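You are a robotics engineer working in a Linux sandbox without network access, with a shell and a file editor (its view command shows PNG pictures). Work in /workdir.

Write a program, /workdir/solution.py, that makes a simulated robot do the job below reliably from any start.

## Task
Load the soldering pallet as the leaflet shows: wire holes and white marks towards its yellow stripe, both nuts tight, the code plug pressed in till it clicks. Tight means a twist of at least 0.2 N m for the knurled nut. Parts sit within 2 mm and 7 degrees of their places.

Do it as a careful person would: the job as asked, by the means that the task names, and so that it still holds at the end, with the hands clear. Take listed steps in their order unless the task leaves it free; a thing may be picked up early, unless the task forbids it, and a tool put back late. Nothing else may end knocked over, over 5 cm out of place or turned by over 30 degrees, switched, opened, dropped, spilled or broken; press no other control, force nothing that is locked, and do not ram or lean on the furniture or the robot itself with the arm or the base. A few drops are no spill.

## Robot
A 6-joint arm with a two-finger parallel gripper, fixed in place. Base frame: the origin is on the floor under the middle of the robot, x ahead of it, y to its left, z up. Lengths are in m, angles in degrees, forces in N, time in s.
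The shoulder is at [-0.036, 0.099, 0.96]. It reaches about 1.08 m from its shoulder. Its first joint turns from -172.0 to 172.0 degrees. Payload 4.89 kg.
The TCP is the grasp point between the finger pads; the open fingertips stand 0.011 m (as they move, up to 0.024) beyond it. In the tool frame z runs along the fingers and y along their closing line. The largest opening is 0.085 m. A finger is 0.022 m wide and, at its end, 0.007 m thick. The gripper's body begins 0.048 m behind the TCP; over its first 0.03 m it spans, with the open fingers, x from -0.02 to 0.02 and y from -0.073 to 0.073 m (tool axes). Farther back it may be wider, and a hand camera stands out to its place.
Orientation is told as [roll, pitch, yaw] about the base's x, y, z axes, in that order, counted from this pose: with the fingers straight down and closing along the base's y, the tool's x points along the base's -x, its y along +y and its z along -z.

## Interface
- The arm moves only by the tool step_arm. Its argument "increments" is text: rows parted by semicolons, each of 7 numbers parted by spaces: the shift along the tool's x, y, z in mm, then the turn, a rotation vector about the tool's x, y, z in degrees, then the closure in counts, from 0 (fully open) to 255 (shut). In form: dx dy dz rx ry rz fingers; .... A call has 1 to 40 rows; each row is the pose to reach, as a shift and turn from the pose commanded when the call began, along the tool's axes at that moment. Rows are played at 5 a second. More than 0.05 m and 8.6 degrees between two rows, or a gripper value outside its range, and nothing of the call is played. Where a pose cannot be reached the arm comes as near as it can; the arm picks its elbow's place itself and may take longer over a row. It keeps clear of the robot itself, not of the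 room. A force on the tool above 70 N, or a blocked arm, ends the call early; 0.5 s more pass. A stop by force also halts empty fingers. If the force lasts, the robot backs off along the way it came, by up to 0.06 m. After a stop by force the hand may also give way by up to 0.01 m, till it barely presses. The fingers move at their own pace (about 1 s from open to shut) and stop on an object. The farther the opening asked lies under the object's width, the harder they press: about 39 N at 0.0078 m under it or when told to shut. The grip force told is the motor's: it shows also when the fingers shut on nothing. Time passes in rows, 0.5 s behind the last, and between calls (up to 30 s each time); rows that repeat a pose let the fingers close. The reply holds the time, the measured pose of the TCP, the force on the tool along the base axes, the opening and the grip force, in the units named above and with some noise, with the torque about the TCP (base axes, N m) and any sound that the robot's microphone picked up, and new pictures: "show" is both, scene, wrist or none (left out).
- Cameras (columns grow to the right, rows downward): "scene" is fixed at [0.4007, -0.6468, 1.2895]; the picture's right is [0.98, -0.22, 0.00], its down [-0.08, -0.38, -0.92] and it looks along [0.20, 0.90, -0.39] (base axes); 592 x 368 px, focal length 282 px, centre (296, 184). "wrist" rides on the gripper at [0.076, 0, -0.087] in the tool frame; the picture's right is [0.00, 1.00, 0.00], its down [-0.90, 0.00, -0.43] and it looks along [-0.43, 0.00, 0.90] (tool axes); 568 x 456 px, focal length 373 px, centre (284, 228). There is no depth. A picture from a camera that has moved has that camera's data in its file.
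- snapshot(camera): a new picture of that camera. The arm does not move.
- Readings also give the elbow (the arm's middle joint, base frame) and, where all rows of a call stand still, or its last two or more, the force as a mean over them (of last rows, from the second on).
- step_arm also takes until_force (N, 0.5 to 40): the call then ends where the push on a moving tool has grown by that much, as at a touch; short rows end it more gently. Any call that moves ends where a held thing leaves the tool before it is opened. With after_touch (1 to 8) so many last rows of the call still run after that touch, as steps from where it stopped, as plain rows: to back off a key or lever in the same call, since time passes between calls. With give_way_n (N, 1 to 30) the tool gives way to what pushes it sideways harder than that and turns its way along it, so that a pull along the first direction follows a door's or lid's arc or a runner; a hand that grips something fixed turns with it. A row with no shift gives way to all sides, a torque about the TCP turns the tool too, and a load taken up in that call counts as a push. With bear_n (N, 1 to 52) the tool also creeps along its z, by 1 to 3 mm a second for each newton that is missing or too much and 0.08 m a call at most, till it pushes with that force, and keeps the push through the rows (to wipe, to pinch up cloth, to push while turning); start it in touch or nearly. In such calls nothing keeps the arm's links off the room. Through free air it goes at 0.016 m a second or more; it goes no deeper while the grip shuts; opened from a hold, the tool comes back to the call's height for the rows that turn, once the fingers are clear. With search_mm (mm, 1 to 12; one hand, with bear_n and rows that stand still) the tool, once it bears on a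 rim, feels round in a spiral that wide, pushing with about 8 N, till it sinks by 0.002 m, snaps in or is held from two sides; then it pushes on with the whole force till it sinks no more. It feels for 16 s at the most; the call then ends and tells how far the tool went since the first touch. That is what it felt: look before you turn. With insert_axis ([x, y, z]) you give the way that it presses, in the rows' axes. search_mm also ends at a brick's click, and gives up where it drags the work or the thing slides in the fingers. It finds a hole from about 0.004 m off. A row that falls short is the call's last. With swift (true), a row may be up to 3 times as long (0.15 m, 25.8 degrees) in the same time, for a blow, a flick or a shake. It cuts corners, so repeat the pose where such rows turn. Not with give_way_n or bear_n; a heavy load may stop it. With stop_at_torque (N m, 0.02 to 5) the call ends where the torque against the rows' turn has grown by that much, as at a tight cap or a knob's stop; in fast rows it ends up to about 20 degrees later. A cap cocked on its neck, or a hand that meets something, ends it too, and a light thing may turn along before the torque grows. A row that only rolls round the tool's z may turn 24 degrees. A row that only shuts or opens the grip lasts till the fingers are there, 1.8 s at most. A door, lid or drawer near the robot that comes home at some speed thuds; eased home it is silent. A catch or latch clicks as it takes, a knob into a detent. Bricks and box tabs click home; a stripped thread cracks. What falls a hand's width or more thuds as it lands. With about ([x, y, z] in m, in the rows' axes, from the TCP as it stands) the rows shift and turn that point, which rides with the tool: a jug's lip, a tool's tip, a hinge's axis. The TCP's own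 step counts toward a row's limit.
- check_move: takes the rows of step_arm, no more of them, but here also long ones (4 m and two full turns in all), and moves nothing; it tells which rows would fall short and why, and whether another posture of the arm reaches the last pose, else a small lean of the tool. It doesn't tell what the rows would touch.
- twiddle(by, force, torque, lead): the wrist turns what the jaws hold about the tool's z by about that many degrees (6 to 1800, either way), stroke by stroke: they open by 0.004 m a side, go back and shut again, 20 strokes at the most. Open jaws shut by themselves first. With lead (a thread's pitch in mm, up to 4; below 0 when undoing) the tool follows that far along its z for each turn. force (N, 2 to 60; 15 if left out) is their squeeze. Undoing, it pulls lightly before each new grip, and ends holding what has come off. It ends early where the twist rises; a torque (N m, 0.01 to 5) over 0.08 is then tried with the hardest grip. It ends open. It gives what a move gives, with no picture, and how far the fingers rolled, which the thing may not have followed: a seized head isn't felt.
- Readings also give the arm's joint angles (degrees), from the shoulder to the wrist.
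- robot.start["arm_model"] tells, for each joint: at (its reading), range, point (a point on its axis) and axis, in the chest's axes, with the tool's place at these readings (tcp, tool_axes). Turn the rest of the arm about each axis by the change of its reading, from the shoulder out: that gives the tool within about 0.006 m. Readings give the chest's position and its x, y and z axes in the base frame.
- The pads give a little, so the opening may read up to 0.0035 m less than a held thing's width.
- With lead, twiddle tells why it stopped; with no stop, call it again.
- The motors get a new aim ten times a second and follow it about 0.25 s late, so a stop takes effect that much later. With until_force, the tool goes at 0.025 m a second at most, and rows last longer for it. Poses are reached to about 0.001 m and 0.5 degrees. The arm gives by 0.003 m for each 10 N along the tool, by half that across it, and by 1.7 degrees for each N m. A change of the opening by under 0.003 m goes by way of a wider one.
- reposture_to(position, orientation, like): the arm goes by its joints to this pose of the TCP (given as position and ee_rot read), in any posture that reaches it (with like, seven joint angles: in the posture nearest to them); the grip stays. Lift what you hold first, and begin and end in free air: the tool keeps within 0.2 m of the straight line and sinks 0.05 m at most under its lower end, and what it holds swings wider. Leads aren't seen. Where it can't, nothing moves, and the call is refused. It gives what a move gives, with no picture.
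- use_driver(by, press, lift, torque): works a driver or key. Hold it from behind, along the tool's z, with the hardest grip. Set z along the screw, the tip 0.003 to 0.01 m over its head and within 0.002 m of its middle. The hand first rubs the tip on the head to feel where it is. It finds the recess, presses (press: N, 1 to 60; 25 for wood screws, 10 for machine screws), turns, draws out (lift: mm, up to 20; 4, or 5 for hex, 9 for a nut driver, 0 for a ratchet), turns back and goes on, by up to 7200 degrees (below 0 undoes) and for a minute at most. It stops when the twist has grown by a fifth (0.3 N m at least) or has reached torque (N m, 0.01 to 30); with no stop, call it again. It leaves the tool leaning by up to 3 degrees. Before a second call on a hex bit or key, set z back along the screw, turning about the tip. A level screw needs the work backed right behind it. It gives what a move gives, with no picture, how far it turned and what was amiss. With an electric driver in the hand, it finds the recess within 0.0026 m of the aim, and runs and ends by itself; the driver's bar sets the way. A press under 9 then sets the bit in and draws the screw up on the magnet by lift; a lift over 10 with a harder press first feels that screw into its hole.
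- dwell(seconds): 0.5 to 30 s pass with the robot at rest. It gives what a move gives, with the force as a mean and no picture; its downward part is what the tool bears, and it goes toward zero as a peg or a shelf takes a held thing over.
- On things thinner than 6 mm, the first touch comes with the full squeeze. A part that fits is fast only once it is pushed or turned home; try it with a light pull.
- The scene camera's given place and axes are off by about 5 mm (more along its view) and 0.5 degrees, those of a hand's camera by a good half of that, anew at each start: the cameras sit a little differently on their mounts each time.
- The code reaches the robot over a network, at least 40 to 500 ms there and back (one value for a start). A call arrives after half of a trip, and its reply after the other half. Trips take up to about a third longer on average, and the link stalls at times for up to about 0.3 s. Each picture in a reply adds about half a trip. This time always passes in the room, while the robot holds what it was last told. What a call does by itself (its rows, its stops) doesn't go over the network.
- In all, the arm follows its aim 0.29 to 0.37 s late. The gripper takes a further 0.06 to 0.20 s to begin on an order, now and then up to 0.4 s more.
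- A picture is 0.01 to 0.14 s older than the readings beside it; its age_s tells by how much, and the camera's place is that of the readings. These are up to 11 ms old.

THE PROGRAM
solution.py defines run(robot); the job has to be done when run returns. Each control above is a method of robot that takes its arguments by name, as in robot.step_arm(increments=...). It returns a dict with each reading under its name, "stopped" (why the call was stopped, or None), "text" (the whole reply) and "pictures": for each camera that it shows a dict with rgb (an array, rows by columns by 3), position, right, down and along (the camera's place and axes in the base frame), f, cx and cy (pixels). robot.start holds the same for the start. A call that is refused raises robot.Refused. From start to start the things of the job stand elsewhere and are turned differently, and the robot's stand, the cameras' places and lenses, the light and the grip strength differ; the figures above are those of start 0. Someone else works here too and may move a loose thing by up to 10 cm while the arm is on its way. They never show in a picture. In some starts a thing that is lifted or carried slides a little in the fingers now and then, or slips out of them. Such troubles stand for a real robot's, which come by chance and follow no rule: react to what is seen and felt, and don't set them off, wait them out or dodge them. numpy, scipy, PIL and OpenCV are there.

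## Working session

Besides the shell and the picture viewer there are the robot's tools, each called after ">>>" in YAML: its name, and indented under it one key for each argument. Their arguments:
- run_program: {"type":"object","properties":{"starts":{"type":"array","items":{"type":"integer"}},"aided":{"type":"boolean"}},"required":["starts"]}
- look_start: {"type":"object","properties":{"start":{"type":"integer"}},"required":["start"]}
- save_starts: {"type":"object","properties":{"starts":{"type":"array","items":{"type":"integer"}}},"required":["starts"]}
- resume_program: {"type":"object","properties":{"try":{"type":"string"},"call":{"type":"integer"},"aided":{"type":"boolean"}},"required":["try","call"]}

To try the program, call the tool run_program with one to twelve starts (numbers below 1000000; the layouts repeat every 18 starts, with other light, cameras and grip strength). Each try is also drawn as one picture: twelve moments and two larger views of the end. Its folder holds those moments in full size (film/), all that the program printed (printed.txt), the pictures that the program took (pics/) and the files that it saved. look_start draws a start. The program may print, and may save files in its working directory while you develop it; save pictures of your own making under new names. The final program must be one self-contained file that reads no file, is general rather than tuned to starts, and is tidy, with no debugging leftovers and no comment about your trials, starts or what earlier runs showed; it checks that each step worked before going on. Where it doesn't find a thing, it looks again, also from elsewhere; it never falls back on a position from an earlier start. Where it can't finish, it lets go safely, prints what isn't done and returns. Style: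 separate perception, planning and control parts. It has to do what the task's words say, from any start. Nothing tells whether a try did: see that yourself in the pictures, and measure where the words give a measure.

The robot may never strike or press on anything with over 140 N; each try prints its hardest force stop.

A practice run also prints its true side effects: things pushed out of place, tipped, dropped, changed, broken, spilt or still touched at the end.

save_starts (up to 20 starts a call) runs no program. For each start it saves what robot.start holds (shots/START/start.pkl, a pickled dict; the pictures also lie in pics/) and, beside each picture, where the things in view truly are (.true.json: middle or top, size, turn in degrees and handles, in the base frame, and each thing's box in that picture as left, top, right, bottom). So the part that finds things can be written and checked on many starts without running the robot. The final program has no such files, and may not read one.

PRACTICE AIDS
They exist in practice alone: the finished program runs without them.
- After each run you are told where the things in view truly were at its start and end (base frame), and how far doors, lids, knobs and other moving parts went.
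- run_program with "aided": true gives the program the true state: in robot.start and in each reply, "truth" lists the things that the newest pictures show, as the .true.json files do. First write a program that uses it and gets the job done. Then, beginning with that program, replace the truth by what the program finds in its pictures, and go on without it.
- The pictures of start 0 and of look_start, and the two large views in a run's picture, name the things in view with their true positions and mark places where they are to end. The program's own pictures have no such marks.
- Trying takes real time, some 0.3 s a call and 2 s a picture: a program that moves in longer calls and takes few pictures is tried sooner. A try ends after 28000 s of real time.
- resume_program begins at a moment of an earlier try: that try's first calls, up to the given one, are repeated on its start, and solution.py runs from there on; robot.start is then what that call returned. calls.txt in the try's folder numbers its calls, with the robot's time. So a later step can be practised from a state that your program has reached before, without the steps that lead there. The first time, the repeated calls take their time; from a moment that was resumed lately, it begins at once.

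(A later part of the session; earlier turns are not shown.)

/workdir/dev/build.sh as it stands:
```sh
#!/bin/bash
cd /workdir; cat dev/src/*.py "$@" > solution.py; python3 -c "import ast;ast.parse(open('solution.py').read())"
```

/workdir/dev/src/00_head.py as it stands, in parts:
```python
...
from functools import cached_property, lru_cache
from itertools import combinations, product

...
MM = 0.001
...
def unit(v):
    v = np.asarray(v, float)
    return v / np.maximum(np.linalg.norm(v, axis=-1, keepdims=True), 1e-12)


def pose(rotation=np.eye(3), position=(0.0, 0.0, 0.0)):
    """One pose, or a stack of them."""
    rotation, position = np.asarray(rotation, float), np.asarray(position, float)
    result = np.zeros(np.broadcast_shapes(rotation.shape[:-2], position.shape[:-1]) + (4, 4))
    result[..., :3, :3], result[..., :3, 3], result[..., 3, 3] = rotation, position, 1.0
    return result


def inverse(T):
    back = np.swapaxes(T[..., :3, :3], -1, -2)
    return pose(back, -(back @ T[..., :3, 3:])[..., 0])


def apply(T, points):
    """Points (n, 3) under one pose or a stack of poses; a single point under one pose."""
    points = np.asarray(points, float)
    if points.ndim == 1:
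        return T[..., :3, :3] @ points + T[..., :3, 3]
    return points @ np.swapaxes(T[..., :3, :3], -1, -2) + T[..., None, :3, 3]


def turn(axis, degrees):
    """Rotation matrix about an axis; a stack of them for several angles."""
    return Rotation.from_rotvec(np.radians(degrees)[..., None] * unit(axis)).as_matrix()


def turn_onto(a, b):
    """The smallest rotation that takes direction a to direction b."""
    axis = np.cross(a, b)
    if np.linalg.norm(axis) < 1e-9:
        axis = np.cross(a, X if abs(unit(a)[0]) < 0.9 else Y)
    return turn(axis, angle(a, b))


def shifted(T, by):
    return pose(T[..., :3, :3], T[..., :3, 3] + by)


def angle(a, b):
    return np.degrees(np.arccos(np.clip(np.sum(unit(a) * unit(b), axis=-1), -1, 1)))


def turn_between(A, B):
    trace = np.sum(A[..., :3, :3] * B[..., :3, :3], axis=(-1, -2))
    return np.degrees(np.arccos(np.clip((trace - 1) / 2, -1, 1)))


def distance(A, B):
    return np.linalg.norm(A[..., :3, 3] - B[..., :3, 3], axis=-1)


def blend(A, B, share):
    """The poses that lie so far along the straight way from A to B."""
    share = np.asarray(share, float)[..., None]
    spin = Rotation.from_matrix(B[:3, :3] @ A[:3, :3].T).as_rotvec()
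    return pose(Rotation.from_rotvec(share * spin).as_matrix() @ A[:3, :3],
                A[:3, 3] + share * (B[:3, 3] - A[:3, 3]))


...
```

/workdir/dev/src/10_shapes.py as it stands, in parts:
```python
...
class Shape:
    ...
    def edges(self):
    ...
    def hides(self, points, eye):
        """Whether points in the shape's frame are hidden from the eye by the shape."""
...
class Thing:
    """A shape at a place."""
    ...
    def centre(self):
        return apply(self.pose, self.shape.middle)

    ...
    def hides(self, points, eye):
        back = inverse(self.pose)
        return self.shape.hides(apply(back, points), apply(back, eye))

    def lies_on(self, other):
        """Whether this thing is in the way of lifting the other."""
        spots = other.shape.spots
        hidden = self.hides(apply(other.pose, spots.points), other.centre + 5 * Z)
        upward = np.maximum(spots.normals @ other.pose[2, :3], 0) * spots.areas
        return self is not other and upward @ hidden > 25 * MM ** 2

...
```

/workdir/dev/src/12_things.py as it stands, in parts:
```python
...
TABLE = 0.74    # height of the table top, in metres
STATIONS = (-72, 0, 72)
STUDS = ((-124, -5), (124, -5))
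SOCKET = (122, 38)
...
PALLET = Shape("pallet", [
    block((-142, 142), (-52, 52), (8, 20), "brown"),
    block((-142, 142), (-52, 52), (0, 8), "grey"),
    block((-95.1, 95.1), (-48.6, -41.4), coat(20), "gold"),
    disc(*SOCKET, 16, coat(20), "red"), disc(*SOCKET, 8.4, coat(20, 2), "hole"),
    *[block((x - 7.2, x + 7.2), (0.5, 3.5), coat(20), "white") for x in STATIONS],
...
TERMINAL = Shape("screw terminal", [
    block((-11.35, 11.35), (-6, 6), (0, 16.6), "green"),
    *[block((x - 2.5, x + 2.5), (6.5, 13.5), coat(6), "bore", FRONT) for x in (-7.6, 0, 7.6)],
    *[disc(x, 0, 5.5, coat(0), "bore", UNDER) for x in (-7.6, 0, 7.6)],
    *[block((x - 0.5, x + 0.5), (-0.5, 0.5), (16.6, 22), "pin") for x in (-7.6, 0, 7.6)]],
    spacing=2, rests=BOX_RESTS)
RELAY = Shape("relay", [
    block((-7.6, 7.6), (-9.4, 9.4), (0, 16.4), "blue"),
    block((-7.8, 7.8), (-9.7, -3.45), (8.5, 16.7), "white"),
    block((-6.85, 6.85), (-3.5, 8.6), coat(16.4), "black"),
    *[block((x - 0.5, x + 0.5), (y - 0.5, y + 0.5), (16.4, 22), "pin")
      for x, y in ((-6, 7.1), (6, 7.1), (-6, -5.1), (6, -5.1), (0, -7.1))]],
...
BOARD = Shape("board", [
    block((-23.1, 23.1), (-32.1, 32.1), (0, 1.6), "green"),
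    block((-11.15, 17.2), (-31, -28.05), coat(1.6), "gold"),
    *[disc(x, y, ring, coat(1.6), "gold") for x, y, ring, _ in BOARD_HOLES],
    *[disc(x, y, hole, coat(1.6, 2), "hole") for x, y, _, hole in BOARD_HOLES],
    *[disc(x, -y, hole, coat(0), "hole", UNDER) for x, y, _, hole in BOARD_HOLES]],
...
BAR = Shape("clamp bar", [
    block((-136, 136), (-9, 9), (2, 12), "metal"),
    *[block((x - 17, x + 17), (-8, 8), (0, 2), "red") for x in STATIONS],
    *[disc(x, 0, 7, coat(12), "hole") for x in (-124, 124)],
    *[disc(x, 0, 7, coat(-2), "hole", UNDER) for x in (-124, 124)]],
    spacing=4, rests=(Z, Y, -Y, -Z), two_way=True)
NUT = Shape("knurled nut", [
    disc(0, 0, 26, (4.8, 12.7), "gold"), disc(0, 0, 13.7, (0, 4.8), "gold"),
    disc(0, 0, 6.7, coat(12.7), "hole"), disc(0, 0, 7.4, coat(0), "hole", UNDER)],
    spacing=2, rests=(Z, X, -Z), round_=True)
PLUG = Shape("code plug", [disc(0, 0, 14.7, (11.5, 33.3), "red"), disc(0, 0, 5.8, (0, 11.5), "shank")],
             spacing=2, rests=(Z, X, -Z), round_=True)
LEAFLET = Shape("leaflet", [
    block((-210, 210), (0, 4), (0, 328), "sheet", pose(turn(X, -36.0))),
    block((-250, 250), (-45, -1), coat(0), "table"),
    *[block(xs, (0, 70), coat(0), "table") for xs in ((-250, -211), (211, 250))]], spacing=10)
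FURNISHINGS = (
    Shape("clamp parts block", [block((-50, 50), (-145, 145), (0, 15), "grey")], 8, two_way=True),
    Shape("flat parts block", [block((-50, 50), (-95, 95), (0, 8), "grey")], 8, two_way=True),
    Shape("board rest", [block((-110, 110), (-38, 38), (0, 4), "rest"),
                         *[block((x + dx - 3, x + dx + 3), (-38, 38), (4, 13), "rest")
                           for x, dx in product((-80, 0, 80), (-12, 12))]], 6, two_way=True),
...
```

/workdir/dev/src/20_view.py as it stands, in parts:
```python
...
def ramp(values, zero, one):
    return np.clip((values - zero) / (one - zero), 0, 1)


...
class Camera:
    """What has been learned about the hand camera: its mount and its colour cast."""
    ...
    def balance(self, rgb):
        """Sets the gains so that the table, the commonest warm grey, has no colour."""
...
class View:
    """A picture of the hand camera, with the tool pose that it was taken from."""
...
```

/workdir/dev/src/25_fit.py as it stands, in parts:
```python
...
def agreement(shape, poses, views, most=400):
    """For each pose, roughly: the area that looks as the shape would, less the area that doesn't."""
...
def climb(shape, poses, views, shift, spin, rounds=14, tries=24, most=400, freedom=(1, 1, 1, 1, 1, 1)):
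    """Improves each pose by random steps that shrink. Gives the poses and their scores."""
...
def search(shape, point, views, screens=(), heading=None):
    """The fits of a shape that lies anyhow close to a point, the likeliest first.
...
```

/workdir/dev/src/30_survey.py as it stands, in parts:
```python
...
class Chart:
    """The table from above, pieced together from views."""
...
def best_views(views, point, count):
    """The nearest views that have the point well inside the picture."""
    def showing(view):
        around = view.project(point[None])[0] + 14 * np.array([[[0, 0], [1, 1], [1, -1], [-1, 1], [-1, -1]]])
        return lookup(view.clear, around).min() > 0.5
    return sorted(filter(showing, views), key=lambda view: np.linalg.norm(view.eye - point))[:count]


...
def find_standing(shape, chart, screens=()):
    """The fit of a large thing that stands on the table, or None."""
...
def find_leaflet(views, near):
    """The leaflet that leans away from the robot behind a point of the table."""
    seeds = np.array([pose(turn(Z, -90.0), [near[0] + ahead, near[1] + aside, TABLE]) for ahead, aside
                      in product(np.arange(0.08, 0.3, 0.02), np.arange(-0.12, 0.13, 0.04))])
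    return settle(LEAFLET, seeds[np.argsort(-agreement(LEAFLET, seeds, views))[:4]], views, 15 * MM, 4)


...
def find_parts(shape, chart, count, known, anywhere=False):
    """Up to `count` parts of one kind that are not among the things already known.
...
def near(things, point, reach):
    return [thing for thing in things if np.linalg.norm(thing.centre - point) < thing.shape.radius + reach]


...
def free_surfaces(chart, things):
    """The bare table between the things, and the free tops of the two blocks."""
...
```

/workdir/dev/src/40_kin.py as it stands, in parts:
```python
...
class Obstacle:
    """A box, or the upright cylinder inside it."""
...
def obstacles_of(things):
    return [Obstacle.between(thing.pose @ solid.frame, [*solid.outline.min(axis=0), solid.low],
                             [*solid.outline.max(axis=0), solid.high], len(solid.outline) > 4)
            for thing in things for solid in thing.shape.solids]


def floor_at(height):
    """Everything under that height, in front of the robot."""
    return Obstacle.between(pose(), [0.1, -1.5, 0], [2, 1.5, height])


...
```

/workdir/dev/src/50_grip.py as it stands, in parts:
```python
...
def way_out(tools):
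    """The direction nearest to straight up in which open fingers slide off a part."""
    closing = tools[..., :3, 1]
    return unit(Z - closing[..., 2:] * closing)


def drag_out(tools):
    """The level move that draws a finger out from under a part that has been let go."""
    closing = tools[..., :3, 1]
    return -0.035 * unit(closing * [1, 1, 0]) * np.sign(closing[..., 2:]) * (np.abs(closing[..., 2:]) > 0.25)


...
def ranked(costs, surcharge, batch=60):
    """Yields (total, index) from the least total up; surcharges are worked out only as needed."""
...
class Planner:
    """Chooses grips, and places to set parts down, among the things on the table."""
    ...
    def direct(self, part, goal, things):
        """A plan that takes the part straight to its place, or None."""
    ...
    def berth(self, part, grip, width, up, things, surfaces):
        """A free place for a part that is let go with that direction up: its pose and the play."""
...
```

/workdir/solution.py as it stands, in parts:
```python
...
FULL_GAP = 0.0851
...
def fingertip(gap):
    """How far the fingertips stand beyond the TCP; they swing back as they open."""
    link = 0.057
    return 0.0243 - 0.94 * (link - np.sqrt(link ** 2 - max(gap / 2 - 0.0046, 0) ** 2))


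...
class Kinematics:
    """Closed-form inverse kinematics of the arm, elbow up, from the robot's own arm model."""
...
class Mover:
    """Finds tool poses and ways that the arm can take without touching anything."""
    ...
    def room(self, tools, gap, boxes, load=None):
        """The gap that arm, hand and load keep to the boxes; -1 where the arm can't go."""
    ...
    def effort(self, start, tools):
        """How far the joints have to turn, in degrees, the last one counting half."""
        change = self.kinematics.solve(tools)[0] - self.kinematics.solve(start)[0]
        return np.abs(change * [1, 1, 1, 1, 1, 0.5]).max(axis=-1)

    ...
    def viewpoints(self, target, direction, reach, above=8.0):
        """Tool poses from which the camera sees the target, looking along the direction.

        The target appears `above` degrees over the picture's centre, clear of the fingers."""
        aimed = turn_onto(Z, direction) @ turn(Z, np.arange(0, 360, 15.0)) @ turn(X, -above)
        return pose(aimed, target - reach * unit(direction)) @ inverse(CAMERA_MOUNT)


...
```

```bash
cd /workdir; export OMP_NUM_THREADS=1 OPENBLAS_NUM_THREADS=1
cat >> dev/src/12_things.py <<'E'
@dataclass(frozen=True)
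class Place:
    """Where a part goes in the pallet, and how far above that it first meets something."""
    shape: Shape
    position: tuple
    entry: float

    def on(self, pallet):
        return pallet.pose @ pose(position=np.array(self.position) * MM)


PLACES = (*[Place(TERMINAL, (x, -21, 14), 6 * MM) for x in STATIONS],
          *[Place(RELAY, (x, 15, 14), 6 * MM) for x in STATIONS],
          *[Place(BOARD, (x, 0, 31), 9 * MM) for x in STATIONS],
          Place(BAR, (0, -5, 32.6), 17.4 * MM),
          *[Place(NUT, (*stud, 44.6), 7.4 * MM) for stud in STUDS],
          Place(PLUG, (*SOCKET, 8.5), 11.5 * MM))


E
cat > dev/src/35_scene.py <<'E'
# ---- Checking on things --------------------------------------------------------------

HELD = (0.004, 0.0003, 0.004, 1, 10, 1)
LYING = (0.02, 0.02, 0.02, 1e-3, 1e-3, 30)


def recheck(thing, views, screens):
    """The fit of a thing that should still be where it was; None if the views deny it."""
    spread = FREE if thing.shape in SIGNS and len(views) > 1 else STANDING
    fit = refine(thing.shape, thing.pose, views, spread, screens)
    if fit.in_view < 0.2:
        return Fit(thing.pose, 0, 0, fit.shown, fit.in_view)
    return fit if fit.edges + fit.area > 0.6 and distance(fit.pose, thing.pose) < 6 * MM else None


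def laid_flat(shape, fit, views, screens):
    """The fit, turned onto the nearest face if it looks just as well so."""
    ups = shape.rests @ fit.pose[:3, :3].T
    if shape.round:
        ups[1] = unit(Z - fit.pose[2, 2] * fit.pose[:3, 2] + 1e-9 * X)
    up = ups[np.argmin(angle(ups, Z))]
    if angle(up, Z) > 8:
        return fit
    centring = pose(position=shape.middle)
    flat = pose(turn_onto(up, Z) @ fit.pose[:3, :3], apply(fit.pose, shape.middle)) @ inverse(centring)
    flat = refine(shape, flat, views, LYING, screens)
    return flat if flat.edges + flat.area > fit.edges + fit.area - 0.05 else fit


def identify(thing, views, screens):
    """The fit of a part in close views, or None; and by how much it beats other ways to lie."""
    shape = thing.shape
    fits = search(shape, thing.centre, views, screens, thing.pose[:3, 0] if shape in (BOARD, BAR) else None)
    lead = fits[0].merit - max([fit.merit for fit in fits[1:]
                                if shape.turn_between(fit.pose, fits[0].pose) > 25], default=0)
    if fits[0].edges < 0.55 or fits[0].merit < 1.05:
        return None, lead
    return laid_flat(shape, fits[0], views, screens), lead


def find_in_hand(held, view):
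    """The fit, in the tool frame, of a part that may have slid between the pads."""
    shape, pivot = held.shape, pose(position=fingertip(view.gap) * Z)
    slides = np.array(list(product(np.arange(-8, 8.1, 1) * MM, np.arange(-3, 12.1, 1.5) * MM,
                                   np.arange(-30, 31, 6.0))))
    seeds = pivot @ pose(turn(Y, slides[:, 2]), np.c_[slides[:, 0], 0 * slides[:, 0], slides[:, 1]])
    seeds = view.tool @ seeds @ inverse(pivot) @ held.pose
    seeds = [view.tool @ held.pose, *seeds[np.argsort(-agreement(shape, seeds, [view]))[:24:4]]]
    fits = [refine(shape, T, [view], HELD, axes=view.tool[:3, :3]) for T in seeds]
    for fit in fits:
        fit.pose = inverse(view.tool) @ fit.pose
        moved = np.linalg.norm(apply(fit.pose, shape.corners) - held.corners, axis=1).mean()
        fit.merit = fit.edges + fit.area - 0.12 * ramp(moved, 0, 3 * MM)
    return max(fits, key=lambda fit: fit.merit)


class Scene:
    """What is known about the things on the table."""

    def __init__(self):
        self.pallet = self.chart = None
        self.leaflets, self.loose, self.decoys, self.loaded = [], [], [], {}

    @property
    def things(self):
        return [self.pallet] * bool(self.pallet) + self.leaflets + self.loose + list(self.loaded.values())

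    def without(self, thing):
        return [other for other in self.things if other is not thing]

    def screens(self, thing):
        return near(self.without(thing), thing.centre, thing.shape.radius + 0.04)

    def parts(self, shape):
        return [thing for thing in self.loose if thing.shape is shape]

    def missing(self, shape):
        return (sum(place.shape is shape and place not in self.loaded for place in PLACES)
                - len(self.parts(shape)))

    def move_pallet(self, T):
        for thing in self.loaded.values():
            thing.pose = T @ inverse(self.pallet.pose) @ thing.pose
        self.pallet.pose = T

    def take_stock(self, views, anywhere=False):
        """Drops the things that the views no longer show, and adds those that they do."""
        middle = self.pallet.pose[:2, 3]
        chart = Chart(views, middle + [-0.34, -0.58], middle + [0.22, 0.42])
        self.chart = self.chart or chart
        for thing in list(self.loose):
            showing = best_views(views, thing.centre, 4 if thing.shape.radius < 0.05 else 9)
            if len(showing) > 1 and not recheck(thing, showing, self.screens(thing)):
                self.loose.remove(thing)
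        for shape in FURNISHINGS:
            fit = None if self.parts(shape) else find_standing(shape, chart, self.things)
            self.loose += [Thing(shape, fit.pose)] if fit else []
        for shape in SIGNS:
            if self.missing(shape) > 0:
                self.loose += find_parts(shape, chart, self.missing(shape), self.things + self.decoys, anywhere)


E
cat > dev/src/60_arm.py <<'E'
# ======================================================================================
# Control
# ======================================================================================

class Setback(Exception):
    """A step didn't work out; looking again and trying again may help."""


class Arm:
    """Turns poses into rows, and keeps track of the commanded and the measured pose."""

    def __init__(self, robot):
        self.robot = robot
        self._read(robot.start)
        self.aim = self.pose.copy()
        self.opening = self.gap

    def _read(self, reply):
        self.reply = reply
        rotation = Rotation.from_euler("xyz", reply["ee_rot"], degrees=True).as_matrix()
        self.pose = pose(rotation @ np.diag([-1.0, 1.0, -1.0]), reply["position"])
        self.gap = reply["finger_gap"]
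        self.force = np.array(reply.get("mean force", reply["wrist_force"]))
        return reply

    def _rows(self, poses):
        counts = int(np.clip(round(255 * (1 - self.opening / FULL_GAP)), 0, 255))
        steps = inverse(self.aim) @ np.asarray(poses)
        numbers = np.c_[steps[:, :3, 3] / MM,
                        Rotation.from_matrix(steps[:, :3, :3]).as_rotvec(degrees=True)]
        return "; ".join(" ".join(f"{v:.3f}" for v in row) + f" {counts}" for row in numbers)

    def play(self, poses, **options):
        """Runs through the poses. False if the robot stopped or fell short."""
        poses = np.asarray(poses)
        for first in range(0, len(poses), 40):
            rows = poses[first:first + 40]
            reply = self._read(self.robot.step_arm(increments=self._rows(rows), **options))
            if (reply["stopped"] or "bear_n" in options or distance(self.pose, rows[-1]) > 0.005
                    or turn_between(self.pose, rows[-1]) > 2):
                self.aim = self.pose.copy()
                return False
            self.aim = rows[-1].copy()
        return True

    def slide(self, goal, step=0.02, **options):
        """Moves in a straight line, in rows of the given length."""
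        count = max(1, int(np.ceil(max(distance(self.aim, goal) / step, turn_between(self.aim, goal) / 6))))
        return self.play(blend(self.aim, goal, np.arange(1, count + 1) / count), **options)

    def feel(self, goal, step=3 * MM, force=4.0):
        """Moves slowly in a straight line. True if something was met on the way."""
        return not self.slide(goal, step, until_force=force)

    def settle(self, goal, within=0.25 * MM):
        """Takes out what is left between the measured pose and the goal, in free air."""
        for _ in range(3):
            if distance(self.pose, goal) < within and turn_between(self.pose, goal) < 0.12:
                break
            self.aim = self.pose.copy()
            if not self.slide(goal, 0.01):
                break
        self.aim = self.pose.copy()

    def bear(self, direction, force, **options):
        """Pushes along a direction of the base frame with that force."""
        self.play([self.aim] * 4, bear_n=force, insert_axis=list(direction @ self.aim[:3, :3]), **options)

    def twiddle(self, **options):
        self._read(self.robot.twiddle(**options))
        self.aim, self.opening = self.pose.copy(), self.gap

    def set_opening(self, opening):
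        self.opening = float(np.clip(opening, 0, FULL_GAP))
        self.play([self.aim])

    def picture(self):
        self.play([self.aim], show="wrist")
        return self.reply["pictures"]["wrist"]


E
cat > dev/src/70_skills.py <<'E'
CRUISE = TABLE + 0.045      # the hand stays above this on its way, in case a thing has been moved
SQUEEZE = 8 * MM            # how far under a part's width the fingers are told to close


class Worker:
    """The robot's skills: going, looking, picking up, setting down and fitting."""

    def __init__(self, robot, scene):
        self.arm, self.scene, self.camera = Arm(robot), scene, Camera()
        self.mover = Mover(Kinematics(robot.start))
        self.fixed = [Obstacle(pose(position=robot.start["pictures"]["scene"]["position"]), np.full(3, 0.05))]
        self.planner = Planner(self.mover, self.fixed)
        self.held = self.plan = None

    # ---- Going and looking

    def obstacles(self):
        floor = floor_at(CRUISE if self.scene.leaflets else TABLE + 0.3)
        return obstacles_of(self.scene.things) + self.fixed + [floor]

    def route(self, goal):
        load = apply(self.held.pose, self.held.shape.edges.points[::4]) if self.held else None
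        return self.mover.route(self.arm.aim, goal, max(self.arm.gap, self.arm.opening), self.obstacles(), load)

    def travel(self, goal):
        for _ in range(3):
            rows = self.route(goal)
            if rows is None:
                break
            if self.arm.play(rows):
                return
            if self.arm.reply["stopped"]:
                self.check_grip()
                raise Setback("the arm was stopped on its way")
        raise Setback("there is no free way for the arm")

    def view(self):
        return View(self.arm.picture(), self.arm.pose, self.arm.gap, self.camera)

    def look(self, target, directions, reach, above=8.0, costs=0.0):
        """A view of the target along one of the directions, the cheapest that can be had; or None."""
        self.arm.opening = FULL_GAP
        tools = np.array([self.mover.viewpoints(target, way, reach, above) for way in directions])
        costs = (np.reshape(costs, (-1, 1)) + 0.3 * self.mover.effort(self.arm.aim, tools)
                 + angle(tools[..., :3, 2], -Z)).ravel()
        tools, obstacles = tools.reshape(-1, 4, 4), self.obstacles()
        free = ranked(costs, lambda some: np.where(self.mover.room(tools[some], FULL_GAP, obstacles) > 4 * MM, 0, np.inf))
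        for _, i in islice(free, 12):
            if self.route(tools[i]) is not None:
                self.travel(tools[i])
                return self.view()
        return None

    def look_around(self, thing, count, views=(), reach=None, slant=33):
        """The given views of a thing and so many more, from directions far apart."""
        reach = reach or (0.27 if thing.shape.radius > 0.1 else 0.185)
        angles = list(product(np.arange(0.0, 360, 20), (slant, slant - 18.0, slant + 12.0)))
        directions = np.array([turn(Z, around) @ turn(Y, -float(tilt)) @ -Z for around, tilt in angles])
        points, screens = apply(thing.pose, thing.shape.bulk.corners), near(self.scene.without(thing), thing.centre, reach)
        hidden = [np.mean(np.any([other.hides(points, thing.centre - reach * way) for other in screens], axis=0))
                  for way in directions]
        views = list(views)
        for _ in range(count):
            apart = np.min([np.full(len(directions), 55.0)]
                           + [angle(directions, thing.centre - view.eye) for view in views], axis=0)
            costs = 150 * np.array(hidden) - 3 * apart + 2 * np.abs(np.array(angles)[:, 1] - slant)
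            view = self.look(thing.centre, directions, reach, costs=costs)
            views += [view] if view else []
        if not views:
            raise Setback(f"the {thing.shape.name} can't be looked at")
        return views

    def rise(self):
        """Takes the hand up, clear of the things."""
        self.arm.slide(shifted(self.arm.aim, RISES[-1] * way_out(self.arm.aim)), 0.012)

    # ---- Holding

    def gripping(self, width):
        return -4 * MM < self.arm.gap - width < 1.5 * MM

    def check_grip(self):
        if self.held and not self.gripping(self.plan.width):
            raise Setback(f"the {self.held.shape.name} has slipped out of the fingers")

    def check_hold(self):
        """Looks how the part sits in the fingers. Gives the view."""
        view = self.view()
        self.check_grip()
        fit = find_in_hand(self.held, view)
        if fit.edges > 0.5:
            self.held.pose = fit.pose
        return view

    def tool_for(self, part_pose, rise=0.0):
        return shifted(part_pose, rise * Z) @ inverse(self.held.pose)

    def pick_up(self, part, plan):
        arm, tool = self.arm, plan.start @ plan.grip
        out = way_out(tool)
        arm.opening = plan.width + 2 * plan.play
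        self.travel(shifted(tool, RISES[-1] * out))
        if not recheck(part, [self.view()], self.scene.screens(part)):
            raise Setback(f"the {part.shape.name} is no longer where it was")
        arm.settle(shifted(tool, RISES[-1] * out), within=MM)
        if arm.feel(shifted(tool, 2 * MM * out)) and distance(arm.pose, tool) > 3 * MM:
            raise Setback(f"the fingers met something on the way to the {part.shape.name}")
        arm.settle(tool, within=0.35 * MM)
        in_hand = inverse(arm.pose) @ plan.start
        arm.set_opening(plan.width - SQUEEZE)
        if not self.gripping(plan.width):
            arm.set_opening(plan.width + 2 * plan.play)
            raise Setback(f"the fingers didn't close on the {part.shape.name} as they should")
        planned = inverse(plan.grip)
        self.held, self.plan = Thing(part.shape, shifted(planned, (in_hand - planned)[:3, 3] * [1, 0, 1])), plan
        self.scene.loose.remove(part)
        if arm.feel(shifted(arm.aim, 0.02 * out), force=15):
            self.check_grip()
            self.let_go(plan.play)
            raise Setback(f"the {part.shape.name} didn't come free")
        arm.slide(shifted(tool, RISES[-1] * out), 0.012)
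        self.check_grip()

    def let_go(self, play):
        """Opens the fingers, and notes the part as lying there."""
        part = Thing(self.held.shape, self.arm.pose @ self.held.pose)
        self.arm.set_opening(self.plan.width + 2 * play)
        self.held = None
        self.scene.loose.append(part)
        return part

    def set_down(self, end, play):
        """Lowers the held part onto a surface and lets go. Gives the part."""
        self.travel(self.tool_for(end, RISES[-1]))
        self.check_hold()
        arm = self.arm
        touched = arm.feel(self.tool_for(end, 8 * MM)) or arm.feel(self.tool_for(end, -4 * MM), 1.2 * MM, 2.5)
        self.check_grip()
        if not touched:
            raise Setback("there was nothing to set the part down on")
        arm.slide(shifted(arm.aim, 0.4 * MM * Z))
        part = self.let_go(play)
        if drag_out(arm.aim).any():
            arm.feel(shifted(arm.aim, drag_out(arm.aim) + MM * Z), force=8)
        self.rise()
        return part

    # ---- Fitting

    def follow_pallet(self, views):
        """Corrects the pallet's pose, which small pushes may have changed."""
        scene = self.scene
        screens = scene.screens(scene.pallet)
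        screens += [Thing(self.held.shape, self.arm.pose @ self.held.pose)] if self.held else []
        fit = refine(PALLET, scene.pallet.pose, views, (MM, MM, 1e-6, 1e-3, 1e-3, 0.3), screens)
        if fit.edges < 0.35:
            raise Setback("the pallet is no longer where it was")
        scene.move_pallet(fit.pose)

    def bring_to(self, place):
        """Carries the held part to just over its place. Gives its pose when seated."""
        arm, scene = self.arm, self.scene
        twin = inverse(place.on(scene.pallet)) @ self.plan.end
        high = max(place.entry + 0.02, CRUISE + 0.02 - self.plan.end[2, 3])
        self.travel(self.tool_for(self.plan.end, high))
        self.follow_pallet([self.check_hold()])
        if arm.feel(self.tool_for(place.on(scene.pallet) @ twin, place.entry + 5 * MM), 4 * MM):
            self.check_grip()
            raise Setback(f"something is in the way of the {place.shape.name}")
        self.check_hold()
        seat = place.on(scene.pallet) @ twin
        arm.settle(self.tool_for(seat, place.entry + 2 * MM))
        return seat

    def height_over(self, seat):
        """How far the held part is above that pose, allowing for the arm's give."""
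        return (self.arm.pose @ self.held.pose)[2, 3] - seat[2, 3]

    def ease_off(self):
        """Backs off till the hand barely presses."""
        self.arm.slide(shifted(self.arm.aim, max(self.arm.force[2] - 1, 0) * 0.3 * MM * Z))

    def lower_into(self, seat, enough):
        """Lowers the held part, feeling for the opening, till it is at most `enough` over its seat."""
        arm = self.arm
        arm.feel(shifted(arm.aim, -(self.height_over(seat) + 3 * MM) * Z), 1.2 * MM)
        for _ in range(3):
            self.check_grip()
            if self.height_over(seat) < enough:
                return
            arm.bear(-Z, 10, search_mm=4)
            self.ease_off()
        if self.height_over(seat) > enough:
            raise Setback(f"the {self.held.shape.name} doesn't go in")

    def fit(self, place):
        """Puts the held part into its place, makes it fast if need be, and lets go. Gives the part."""
        seat = self.bring_to(place)
        if place.shape is NUT:
            part = self.screw_on(seat)
        else:
            if place.shape is PLUG:
                self.press_in(seat)
            else:
                self.lower_into(seat, 1.2 * MM)
            part = self.let_go(self.plan.end_play)
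        self.rise()
        return part

    def screw_on(self, seat):
        arm = self.arm
        arm.feel(shifted(arm.aim, -(self.height_over(seat) + 3 * MM) * Z), 1.2 * MM)
        for _ in range(5):
            arm.twiddle(by=1800, force=15, torque=0.3, lead=1.0)
            if arm.reply["stopped"]:
                break
        return self.let_go(7 * MM)

    def press_in(self, seat):
        arm = self.arm
        arm.feel(shifted(arm.aim, -(self.height_over(seat) + 3 * MM) * Z), 1.2 * MM)
        arm.bear(-Z, 25, search_mm=3)
        self.ease_off()


E
cat > dev/src/80_job.py <<'E'
# ======================================================================================
# The job
# ======================================================================================

class Job:
    """Goes through the leaflet's steps, and starts a step anew when it goes wrong."""

    def __init__(self, robot):
        self.scene = Scene()
        self.worker = Worker(robot, self.scene)
        self.surveys = 0

    # ---- Looking the table over

    def find_pallet(self):
        worker, scene = self.worker, self.scene
        for x, y in ((0.6, 0.33), (0.6, 0.5), (0.6, 0.1), (0.5, 0.3), (0.6, -0.15), (0.7, 0.35)):
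            view = worker.look(np.array([x, y, TABLE]), [unit([0.35, 0, -1])], 0.52)
            if not view:
                continue
            if not scene.pallet:
                worker.camera.balance(worker.arm.reply["pictures"]["wrist"]["rgb"])
                view = View(worker.arm.reply["pictures"]["wrist"], view.tool, view.gap, worker.camera)
            fit = find_standing(PALLET, Chart([view], (x - 0.35, y - 0.5), (x + 0.45, y + 0.55)))
            if fit and fit.edges + fit.area > 0.9:
                scene.pallet = scene.pallet or Thing(PALLET, fit.pose)
                scene.move_pallet(fit.pose)
                return view
        raise Setback("the pallet wasn't found")

    def measure_pallet(self, views):
        """Fits the pallet to views from all sides; that also shows how the camera is mounted."""
        worker, scene = self.worker, self.scene
        for around, tilt, reach in ((0, 5, 0.26), (90, 35, 0.24), (0, 45, 0.24), (-90, 35, 0.24), (180, 15, 0.24)):
            way = turn(Z, float(around)) @ turn(Y, -float(tilt)) @ -Z
            views = views + [worker.look(scene.pallet.pose[:3, 3] + 0.02 * Z, [way], reach)]
        views = [view for view in views if view]
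        seed = climb(PALLET, scene.pallet.pose[None], views, 3 * MM, 5, freedom=(1, 1, 0, 0, 0, 1))[0][0]
        scene.move_pallet(refine(PALLET, seed, views, STANDING, scene.screens(scene.pallet),
                                 reaches=(12, 8, 5, 3, 2), calibrate=True).pose)

    def sweep(self, offsets, middle):
        """Views of the table around a point; each sweep looks from other directions."""
        aside, views = (0.0, 0.4, -0.4)[self.surveys % 3], []
        self.surveys += 1
        for offset in offsets:
            target = np.r_[middle[:2] + offset, TABLE]
            ahead = 0.1 if target[0] < self.scene.pallet.pose[0, 3] else 0.33
            ways = unit([[ahead, aside, -1], [ahead + 0.25, aside / 2, -1]])
            views.append(self.worker.look(target, ways, 0.36, above=10, costs=[0, 60]))
        return [view for view in views if view]

    def sweep_table(self):
        rows = (0.22, 0.04, -0.14, -0.32) if self.surveys == 0 else (0.27, 0.11, -0.05, -0.21, -0.37)
        offsets = [(-0.13, y) for y in rows] + [(0.05, y) for y in rows[::-1]]
        return self.sweep(offsets, self.scene.pallet.pose[:3, 3])

    def sweep_around(self, point):
        return self.sweep([(-0.05, 0.07), (-0.05, -0.07), (0.05, -0.07), (0.05, 0.07)], point)

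    def begin(self):
        scene, overview = self.scene, self.find_pallet()
        middle = scene.pallet.pose[:3, 3]

        def place_leaflets(views, offsets):
            scene.leaflets = [Thing(LEAFLET, find_leaflet(views, middle + offset * Y).pose) for offset in offsets]

        place_leaflets([overview], [0])
        views = self.sweep_table()
        self.measure_pallet(views + [overview])
        place_leaflets(views + [overview], [0, -0.5])
        scene.take_stock(views)
        if any(scene.missing(shape) for shape in SIGNS):
            scene.take_stock(views + self.sweep_table(), anywhere=True)

    def examine(self, part):
        """Measures a part from close by."""
        worker, scene = self.worker, self.scene
        views = worker.look_around(part, 3)
        fit, lead = identify(part, views, scene.screens(part))
        for _ in range(3):
            if not fit or lead > 0.1:
                break
            part.pose = fit.pose
            views = worker.look_around(part, 1, views, slant=45)
            fit, lead = identify(part, views, scene.screens(part))
        if not fit:
            scene.loose.remove(part)
            raise Setback(f"the {part.shape.name} is not where it was thought to be")
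        part.pose, part.merit = fit.pose, fit.merit

    # ---- Loading

    def next_part(self, shape):
        """A loose part of that kind, by preference one that nothing lies on."""
        scene = self.scene
        for _ in range(3):
            if scene.parts(shape):
                return min(scene.parts(shape), key=lambda part: 10 * len(self.lying_on(part)) - part.merit)
            scene.take_stock(self.sweep_table(), anywhere=True)
        raise Setback(f"no {shape.name} was found")

    def lying_on(self, part):
        return [other for other in near(self.scene.loose, part.centre, part.shape.radius)
                if other.shape in SIGNS and other.centre[2] > part.centre[2] and other.lies_on(part)]

    def plan_aside(self, part):
        others = self.scene.without(part)
        return self.worker.planner.aside(part, others, free_surfaces(self.scene.chart, others))

    def move_aside(self, part, plan):
        if not plan:
            raise Setback(f"the fingers can't get at the {part.shape.name}")
        self.worker.pick_up(part, plan)
        return self.worker.set_down(plan.end, plan.end_play)

    def load(self, place):
        """Brings a part into its place, setting it down between if it lies awkwardly."""
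        worker, scene = self.worker, self.scene
        part = self.next_part(place.shape)
        for moves in range(5):
            self.focus = part.centre
            self.examine(part)
            if self.lying_on(part):
                upper = self.lying_on(part)[0]
                self.focus = upper.centre
                self.examine(upper)
                self.move_aside(upper, self.plan_aside(upper))
                continue
            plan = worker.planner.direct(part, place.on(scene.pallet), scene.without(part))
            if not plan or plan.cost > 3.0 + moves:
                plan = self.plan_aside(part) or plan
            if plan and plan.final:
                worker.pick_up(part, plan)
                self.confirm(place, worker.fit(place))
                return
            part = self.move_aside(part, plan)
        raise Setback(f"the {place.shape.name} can't be brought to lie well")

    def confirm(self, place, part):
        """Looks whether the part sits in its place."""
        worker, scene = self.worker, self.scene
        self.focus = part.centre
        views = worker.look_around(part, 3)
        worker.follow_pallet(views)
        goal = place.on(scene.pallet)
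        fit = refine(part.shape, goal, views, screens=scene.screens(part))
        if fit.edges < 0.45 or distance(fit.pose, goal) > 1.6 * MM or part.shape.turn_between(fit.pose, goal) > 6:
            raise Setback(f"the {part.shape.name} doesn't sit right")
        part.pose = goal
        scene.loose.remove(part)
        scene.loaded[place] = part

    def free_hand(self):
        """Sets down what the hand holds, and takes the hand up."""
        worker, scene = self.worker, self.scene
        if worker.held and not worker.gripping(worker.plan.width):
            self.focus, worker.held = worker.arm.pose[:3, 3], None
        worker.rise()
        if worker.held:
            part = Thing(worker.held.shape, worker.arm.pose @ worker.held.pose)
            grip = inverse(worker.held.pose)
            up = min(part.shape.rests, key=lambda up: angle(up, -grip[:3, 2]))
            end = worker.planner.berth(part, grip, worker.plan.width, up, scene.things,
                                       free_surfaces(scene.chart, scene.things))
            self.focus = worker.set_down(*end).centre

    def recover(self):
        self.free_hand()
        views = self.sweep_around(self.focus)
        self.scene.take_stock(views, anywhere=True)

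    def run(self):
        self.begin()
        for place in PLACES:
            for _ in range(6):
                try:
                    self.load(place)
                    break
                except Setback as setback:
                    print(f"Setback: {setback}.")
                    self.recover()
            else:
                print("Not done")
                return
        self.worker.rise()
        print("The pallet is loaded.")


def run(robot):
    Job(robot).run()
E
sed -i 's/from itertools import combinations, product/from itertools import islice, product/' dev/src/00_head.py
cat > dev/debug.py <<'E'


# ---- dev only: logging
import pickle as _pk, time as _time, traceback as _tb
_LOG={'views':[],'truth':{}}
_TN={'clamp bar':'clamp bar','board':'relay board','knurled nut':'knurled nut','screw terminal':'screw terminal','relay':'cube relay','code plug':'code plug','pallet':'soldering pallet'}
_J=[None]
def _say(*a): print('%6.0f'%_J[0].worker.arm.reply['clock'],*a,flush=True)
def _mm(v): return '(%s)'%' '.join('%.1f'%(x*1000) for x in v)
def _rv(T): return '[%s]'%' '.join('%.1f'%x for x in Rotation.from_matrix(T[:3,:3]).as_rotvec(degrees=True))
def _truth(shape,T):
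    ts=[t for t in (_J[0].worker.arm.reply.get('truth') or []) if t['name']==_TN.get(shape.name)]
    if not ts: return ''
    c=apply(T,shape.middle); t=min(ts,key=lambda t:np.linalg.norm(c-t['centre']))
    return ' true:%s tilt %s/%.0f yaw %s/%.1f'%(_mm(c-t['centre']),t.get('tilt'),angle(T[:3,2],Z),t.get('yaw'),np.degrees(np.arctan2(T[1,0],T[0,0])))
def _wrap(owner,name,after=None,before=None):
    f=getattr(owner,name) if not isinstance(owner,dict) else owner[name]
    def g(*a,**k):
        if before: before(*a,**k)
        r=f(*a,**k)
        if after: after(r,*a,**k)
        return r
    if isinstance(owner,dict): owner[name]=g
    else: setattr(owner,name,g)
def _view(r,w):
    p=dict(w.arm.reply['pictures']['wrist']); p['rgb']=cv2.imencode('.png',p['rgb'])[1]; r.n=len(_LOG['views'])
    _LOG['views'].append(dict(pic=p,tool=r.tool,gap=r.gap,mount=w.camera.mount.copy(),gains=w.camera.gains,light=w.camera.table_light,truth=w.arm.reply.get('truth'),held=w.held and (w.held.shape.name,w.held.pose.copy()),things=[(t.shape.name,t.pose.copy()) for t in w.scene.things],clock=w.arm.reply['clock']))
_wrap(Worker,'view',_view)
G=globals()
_wrap(G,'identify',lambda r,t,v,s:_say('identify',t.shape.name,'v%s'%[x.n for x in v],'lead %.2f'%r[1],*(('e%.2f a%.2f'%(r[0].edges,r[0].area),'at',_mm(apply(r[0].pose,t.shape.middle)-_J[0].scene.pallet.pose[:3,3]),'tilt %.0f'%angle(r[0].pose[:3,2],Z),_truth(t.shape,r[0].pose)) if r[0] else ('NONE',))))
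_wrap(G,'find_in_hand',lambda r,h,v:_say(' in hand v%d e%.2f a%.2f moved'%(v.n,r.edges,r.area),_mm(apply(r.pose,h.shape.middle)-h.centre),_rv(r.pose@inverse(h.pose)),'gap %.1f'%(v.gap*1000),_truth(h.shape,v.tool@r.pose)))
def _plan(w,part,p):
    _say(' pick','D' if p.final else 'A%.0f'%angle(p.end[:3,2],Z),'c%.1f w%.0f tip%s tilt %.0f>%.0f play %.0f/%.0f'%(p.cost,p.width*1000,_mm(apply(p.grip,fingertip(p.width)*Z)),angle((p.start@p.grip)[:3,2],-Z),angle((p.end@p.grip)[:3,2],-Z),p.play*1000,p.end_play*1000))
_wrap(Worker,'pick_up',lambda r,w,part,p:_say(' lifted gap %.1f grip %.0f'%(w.arm.gap*1000,w.arm.reply['grip_force'])),_plan)
_SEAT=[None]
_wrap(Worker,'bring_to',lambda r,w,p:_SEAT.__setitem__(0,r))
def _state(w):
    s=''
    if w.held and _SEAT[0] is not None:
        D=inverse(_J[0].scene.pallet.pose)[:3,:3]; T=w.arm.pose@w.held.pose; s='off%s %s'%(_mm(D@(T-_SEAT[0])[:3,3]),_rv(pose(D)@T@inverse(_SEAT[0])@pose(D.T)))
    return s+' F%s gap %.1f'%(np.round(w.arm.force,1).tolist(),w.arm.gap*1000)
def _extra(t): return ' | '.join(l for l in t.split('\n') if l and not any(l.startswith(k) for k in ('clock','position','ee_rot','wrist_','finger_gap','grip_force','joint ang','elbow','chest','mean force','truth')))[:330]
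_wrap(Worker,'bring_to',lambda r,w,p:_say(' over',_state(w)))
_wrap(Arm,'feel',lambda r,a,*x,**k:r and _say('  touch',_state(_J[0].worker),'short %.1f'%(distance(a.pose,x[0])*1000),'' if 'changed by as much' in str(a.reply['stopped']) else a.reply['stopped']))
_wrap(Arm,'bear',lambda r,a,*x,**k:_say('  bear',_state(_J[0].worker),_extra(a.reply['text'])))
_wrap(Arm,'twiddle',lambda r,a,*x,**k:_say('  twiddle',_state(_J[0].worker),a.reply['stopped'],_extra(a.reply['text'])))
_wrap(Worker,'let_go',lambda r,w,p:_SEAT.__setitem__(0,None),lambda w,p:_say(' let go',_state(w)))
def _snd(r,a,*x,**k):
    for key in r:
        if 'sound' in key and r[key]: _say('  SOUND',key,r[key])
_read0=Arm._read
def _read1(self,reply):
    _read0(self,reply)
    if _J[0]: _snd(reply,self)
    return reply
Arm._read=_read1
_mp=Scene.move_pallet
def _mp1(s,T):
    d=inverse(s.pallet.pose)@T
    if distance(d,pose())>.0003 or turn_between(d,pose())>.12: _say('  pallet moved',_mm(d[:3,3]),_rv(d))
    _mp(s,T)
Scene.move_pallet=_mp1
_wrap(Scene,'take_stock',lambda r,s,v,**k:_say('stock v%d-%d'%(v[0].n,v[-1].n),' '.join('%s:%.2f'%(t.shape.name.split()[-1],t.merit) for t in s.loose if t.shape in SIGNS),'missing',[sh.name for sh in SIGNS if s.missing(sh)]+[sh.name for sh in FURNISHINGS if not s.parts(sh)]))
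_wrap(G,'recheck',lambda r,t,v,s:(r is None or len(v)==1 and r.edges+r.area<1.1) and _say('  recheck',t.shape.name,[x.n for x in v],r and 'e%.2f a%.2f view %.2f'%(r.edges,r.area,r.in_view)))
_ref=refine
def refine(shape,T,views,*a,**k):
    f=_ref(shape,T,views,*a,**k)
    import sys
    who=sys._getframe(1).f_code.co_name
    if who in('confirm','seated'): _say(' confirm',shape.name,'v%s e%.2f a%.2f off'%([v.n for v in views],f.edges,f.area),_mm((inverse(T)@f.pose)[:3,3]),_rv(inverse(T)@f.pose),_truth(shape,T))
    if who=='follow_pallet' and f.edges<.6: _say('  pallet e%.2f'%f.edges,[v.n for v in views])
    return f
def run(robot):
    t0=_time.process_time(); j=Job(robot); _J[0]=j
    try: j.run()
    except Exception: print(_tb.format_exc()[-1500:])
    finally:
        _pk.dump(_LOG['views'],open('views.pkl','wb')); print('cpu %.0f s, %d views, clock %.0f'%(_time.process_time()-t0,len(_LOG['views']),j.worker.arm.reply['clock']))
E
dev/build.sh dev/debug.py; python -c "exec(open('solution.py').read())"
```

```text
(no output)
```

>>> run_program:
  starts: [4]
  aided: true

```text
start 4: the program ran to its end; ended at 2172 s after 829 calls; force stops 0; side effects: none; picture: runs/011_start4/film.png
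truly, at the start (base frame, m): screw terminal middle [0.412, 0.706, 0.751], turned -56.0 degrees; cube relay middle [0.696, 0.609, 0.751], turned -73.0 degrees; relay board middle [0.51, 0.553, 0.754], turned -88.0 degrees; screw terminal middle [0.741, 0.533, 0.751], turned -153.0 degrees; cube relay middle [0.427, 0.401, 0.751], turned 144.0 degrees; relay board middle [0.512, 0.473, 0.754], turned 92.0 degrees; screw terminal middle [0.431, 0.567, 0.751], turned 162.0 degrees; cube relay middle [0.424, 0.515, 0.751], turned 54.0 degrees; relay board middle [0.515, 0.393, 0.754], turned -88.0 degrees; clamp bar middle [0.581, 0.238, 0.761], turned 0.0 degrees; knurled nut middle [0.745, 0.183, 0.746], turned 115.0 degrees; knurled nut middle [0.522, 0.28, 0.746], turned -34.0 degrees; code plug middle [0.467, 0.289, 0.757], turned -156.0 degrees; small board rest middle [0.512, 0.473, 0.746], turned -88.0 degrees
truly, at the end (base frame, m): relay board middle [0.625, 0.364, 0.772], turned -90.0 degrees; relay board middle [0.625, 0.435, 0.772], turned -90.0 degrees; relay board middle [0.625, 0.507, 0.772], turned -90.0 degrees; clamp bar middle [0.619, 0.436, 0.782], turned 90.0 degrees; knurled nut middle [0.618, 0.324, 0.798], turned 178.0 degrees; code plug middle [0.467, 0.289, 0.757], turned -156.0 degrees; board case middle [0.705, 0.06, 0.748], turned -6.0 degrees; clamp parts block middle [0.575, 0.21, 0.747], turned -90.0 degrees; blue mailer left lid wing middle [0.706, -0.061, 0.741], turned to 0.0 degrees (shut 90.0, open 0.0); blue mailer left back ear middle [0.62, -0.05, 0.741], turned to 0.0 degrees (shut 90.0, open 0.0); blue mailer left inner wall middle [0.535, 0.023, 0.741], turned to 0.0 degrees (shut 90.0, open 0.0); leaflet middle [0.933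, -0.105, 0.873], turned -90.0 degrees; blue mailer left wall top middle [0.535, -0.009, 0.741], turned to 0.0 degrees (shut 90.0, open 0.0); leaflet middle [0.871, 0.439, 0.873], turned -90.0 degrees; blue mailer left outer wall middle [0.535, -0.042, 0.741], turned to -0.0 degrees (shut 90.0, open 0.0); plug carton middle [0.442, 0.075, 0.748], turned -85.0 degrees
truly, parts that move: blue mailer left inner wall turns from 90 (shut) to 0 (open) degrees: 0 at the start, 0 to 0 on the way, 0 at the end; blue mailer left wall top turns from 90 (shut) to 0 (open) degrees: 0 at the start, 0 to 0 on the way, 0 at the end; blue mailer left outer wall turns from 90 (shut) to 0 (open) degrees: -0 at the start, -0 to -0 on the way, -0 at the end; blue mailer left back ear turns from 90 (shut) to 0 (open) degrees: 0 at the start, 0 to 0 on the way, 0 at the end; blue mailer left lid wing turns from 90 (shut) to 0 (open) degrees: 0 at the start, 0 to 0 on the way, 0 at the end; blue mailer left front ear turns from 90 (shut) to 0 (open) degrees: -0 at the start, -0 to -0 on the way, -0 at the end; blue mailer lid turns from 90 (shut) to 0 (open) degrees: -0 at the start, -0 to -0 on the way, -0 at the end; blue mailer back wall turns from 90 (shut) to 0 (open) degrees: -0 at the start, -0 to -0 on the way, -0 at the end
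 1130.0 | strokes: 7
  1912   twiddle off(-4.6 3.1 19.7) [13.6 -0.1 128.8] F[0.1, 0.2, 1.1] gap 0.0 the jaws are shut, and hold nothing fingers rolled: 0.0 | strokes: 0 | stopped: the jaws are shut, and hold nothing
  1912  let go off(-4.6 3.1 19.7) [13.6 -0.1 128.8] F[0.1, 0.2, 1.1] gap 0.0
  1928   pallet moved (0.2 -0.4 -0.0) [-0.0 -0.0 0.0]
  1928  confirm knurled nut v[191, 192, 193] e0.26 a-0.01 off (-2.6 -0.0 -0.4) [1.1 9.8 -1.0]  true:(3.5 -11.8 -7.0) tilt 2/0 yaw -160.0/-90.0
Setback: the knurled nut doesn't sit right.
  1942   recheck knurled nut [196, 195, 197, 194] None
  1942 stock v194-197 plug:1.36 nut:1.74 missing []
  1961 identify knurled nut v[198, 199, 200] lead 0.45 e0.78 a0.87 at (-8.7 -112.3 58.0) tilt 0  true:(-0.1 -0.1 -0.0) tilt 2/0 yaw -160.0/22.1
  1961  pick D c0.0 w26 tip(-0.0 0.0 3.0) tilt 0>0 play 7/4
  1984  lifted gap 25.5 grip 17
  1986  in hand v202 e0.89 a0.94 moved (1.2 0.1 -1.1) [0.2 5.5 -0.0] gap 25.5  true:(-0.4 -0.8 1.0) tilt 2/5 yaw -128.0/89.6
  1986   pallet moved (-0.3 0.3 -0.0) [-0.0 0.0 -0.0]
  1989  in hand v203 e0.83 a0.93 moved (1.0 0.0 -1.1) [0.0 0.7 -0.0] gap 25.5  true:(-0.7 -1.9 1.7) tilt 4/1 yaw -129.0/89.6
  1992  over off(0.1 -0.5 9.4) [-0.1 -0.3 0.2] F[1.3, 0.3, 2.9] gap 25.5
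  1993   touch off(-0.0 -0.8 8.8) [-0.2 -0.2 0.1] F[0.3, 0.5, 0.3] gap 25.5 short 11.8 
  2049   twiddle off(-0.9 -1.2 18.7) [-6.0 -0.2 -50.2] F[-0.1, 0.2, 0.8] gap 0.0 the grip shut on nothing fingers rolled: 770.0 | strokes: 5 | stopped: the grip shut on nothing
  2049  let go off(-0.9 -1.2 18.7) [-6.0 -0.2 -50.2] F[-0.1, 0.2, 0.8] gap 0.0
  2064   pallet moved (0.3 -0.2 -0.0) [-0.0 0.0 0.0]
  2064  confirm knurled nut v[204, 205, 206] e0.29 a-0.08 off (-0.6 2.1 -0.8) [7.6 2.5 9.6]  true:(1.6 -12.8 -7.0) tilt 2/0 yaw 178.0/-90.0
Setback: the knurled nut doesn't sit right.
  2078   recheck knurled nut [210, 209, 208, 207] None
  2078 stock v207-210 plug:1.36 nut:1.76 missing []
  2095 identify knurled nut v[211, 212, 213] lead 0.06 NONE
Setback: the knurled nut is not where it was thought to be.
  2110 stock v214-217 plug:1.36 nut:1.74 missing []
  2128 identify knurled nut v[218, 219, 220] lead 0.07 NONE
Setback: the knurled nut is not where it was thought to be.
  2141 stock v221-224 plug:1.36 nut:1.37 missing []
  2159 identify knurled nut v[225, 226, 227] lead 0.02 NONE
Setback: the knurled nut is not where it was thought to be.
  2172 stock v228-231 plug:1.36 nut:1.63 missing []
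Not done
cpu 163 s, 232 views, clock 2172
```

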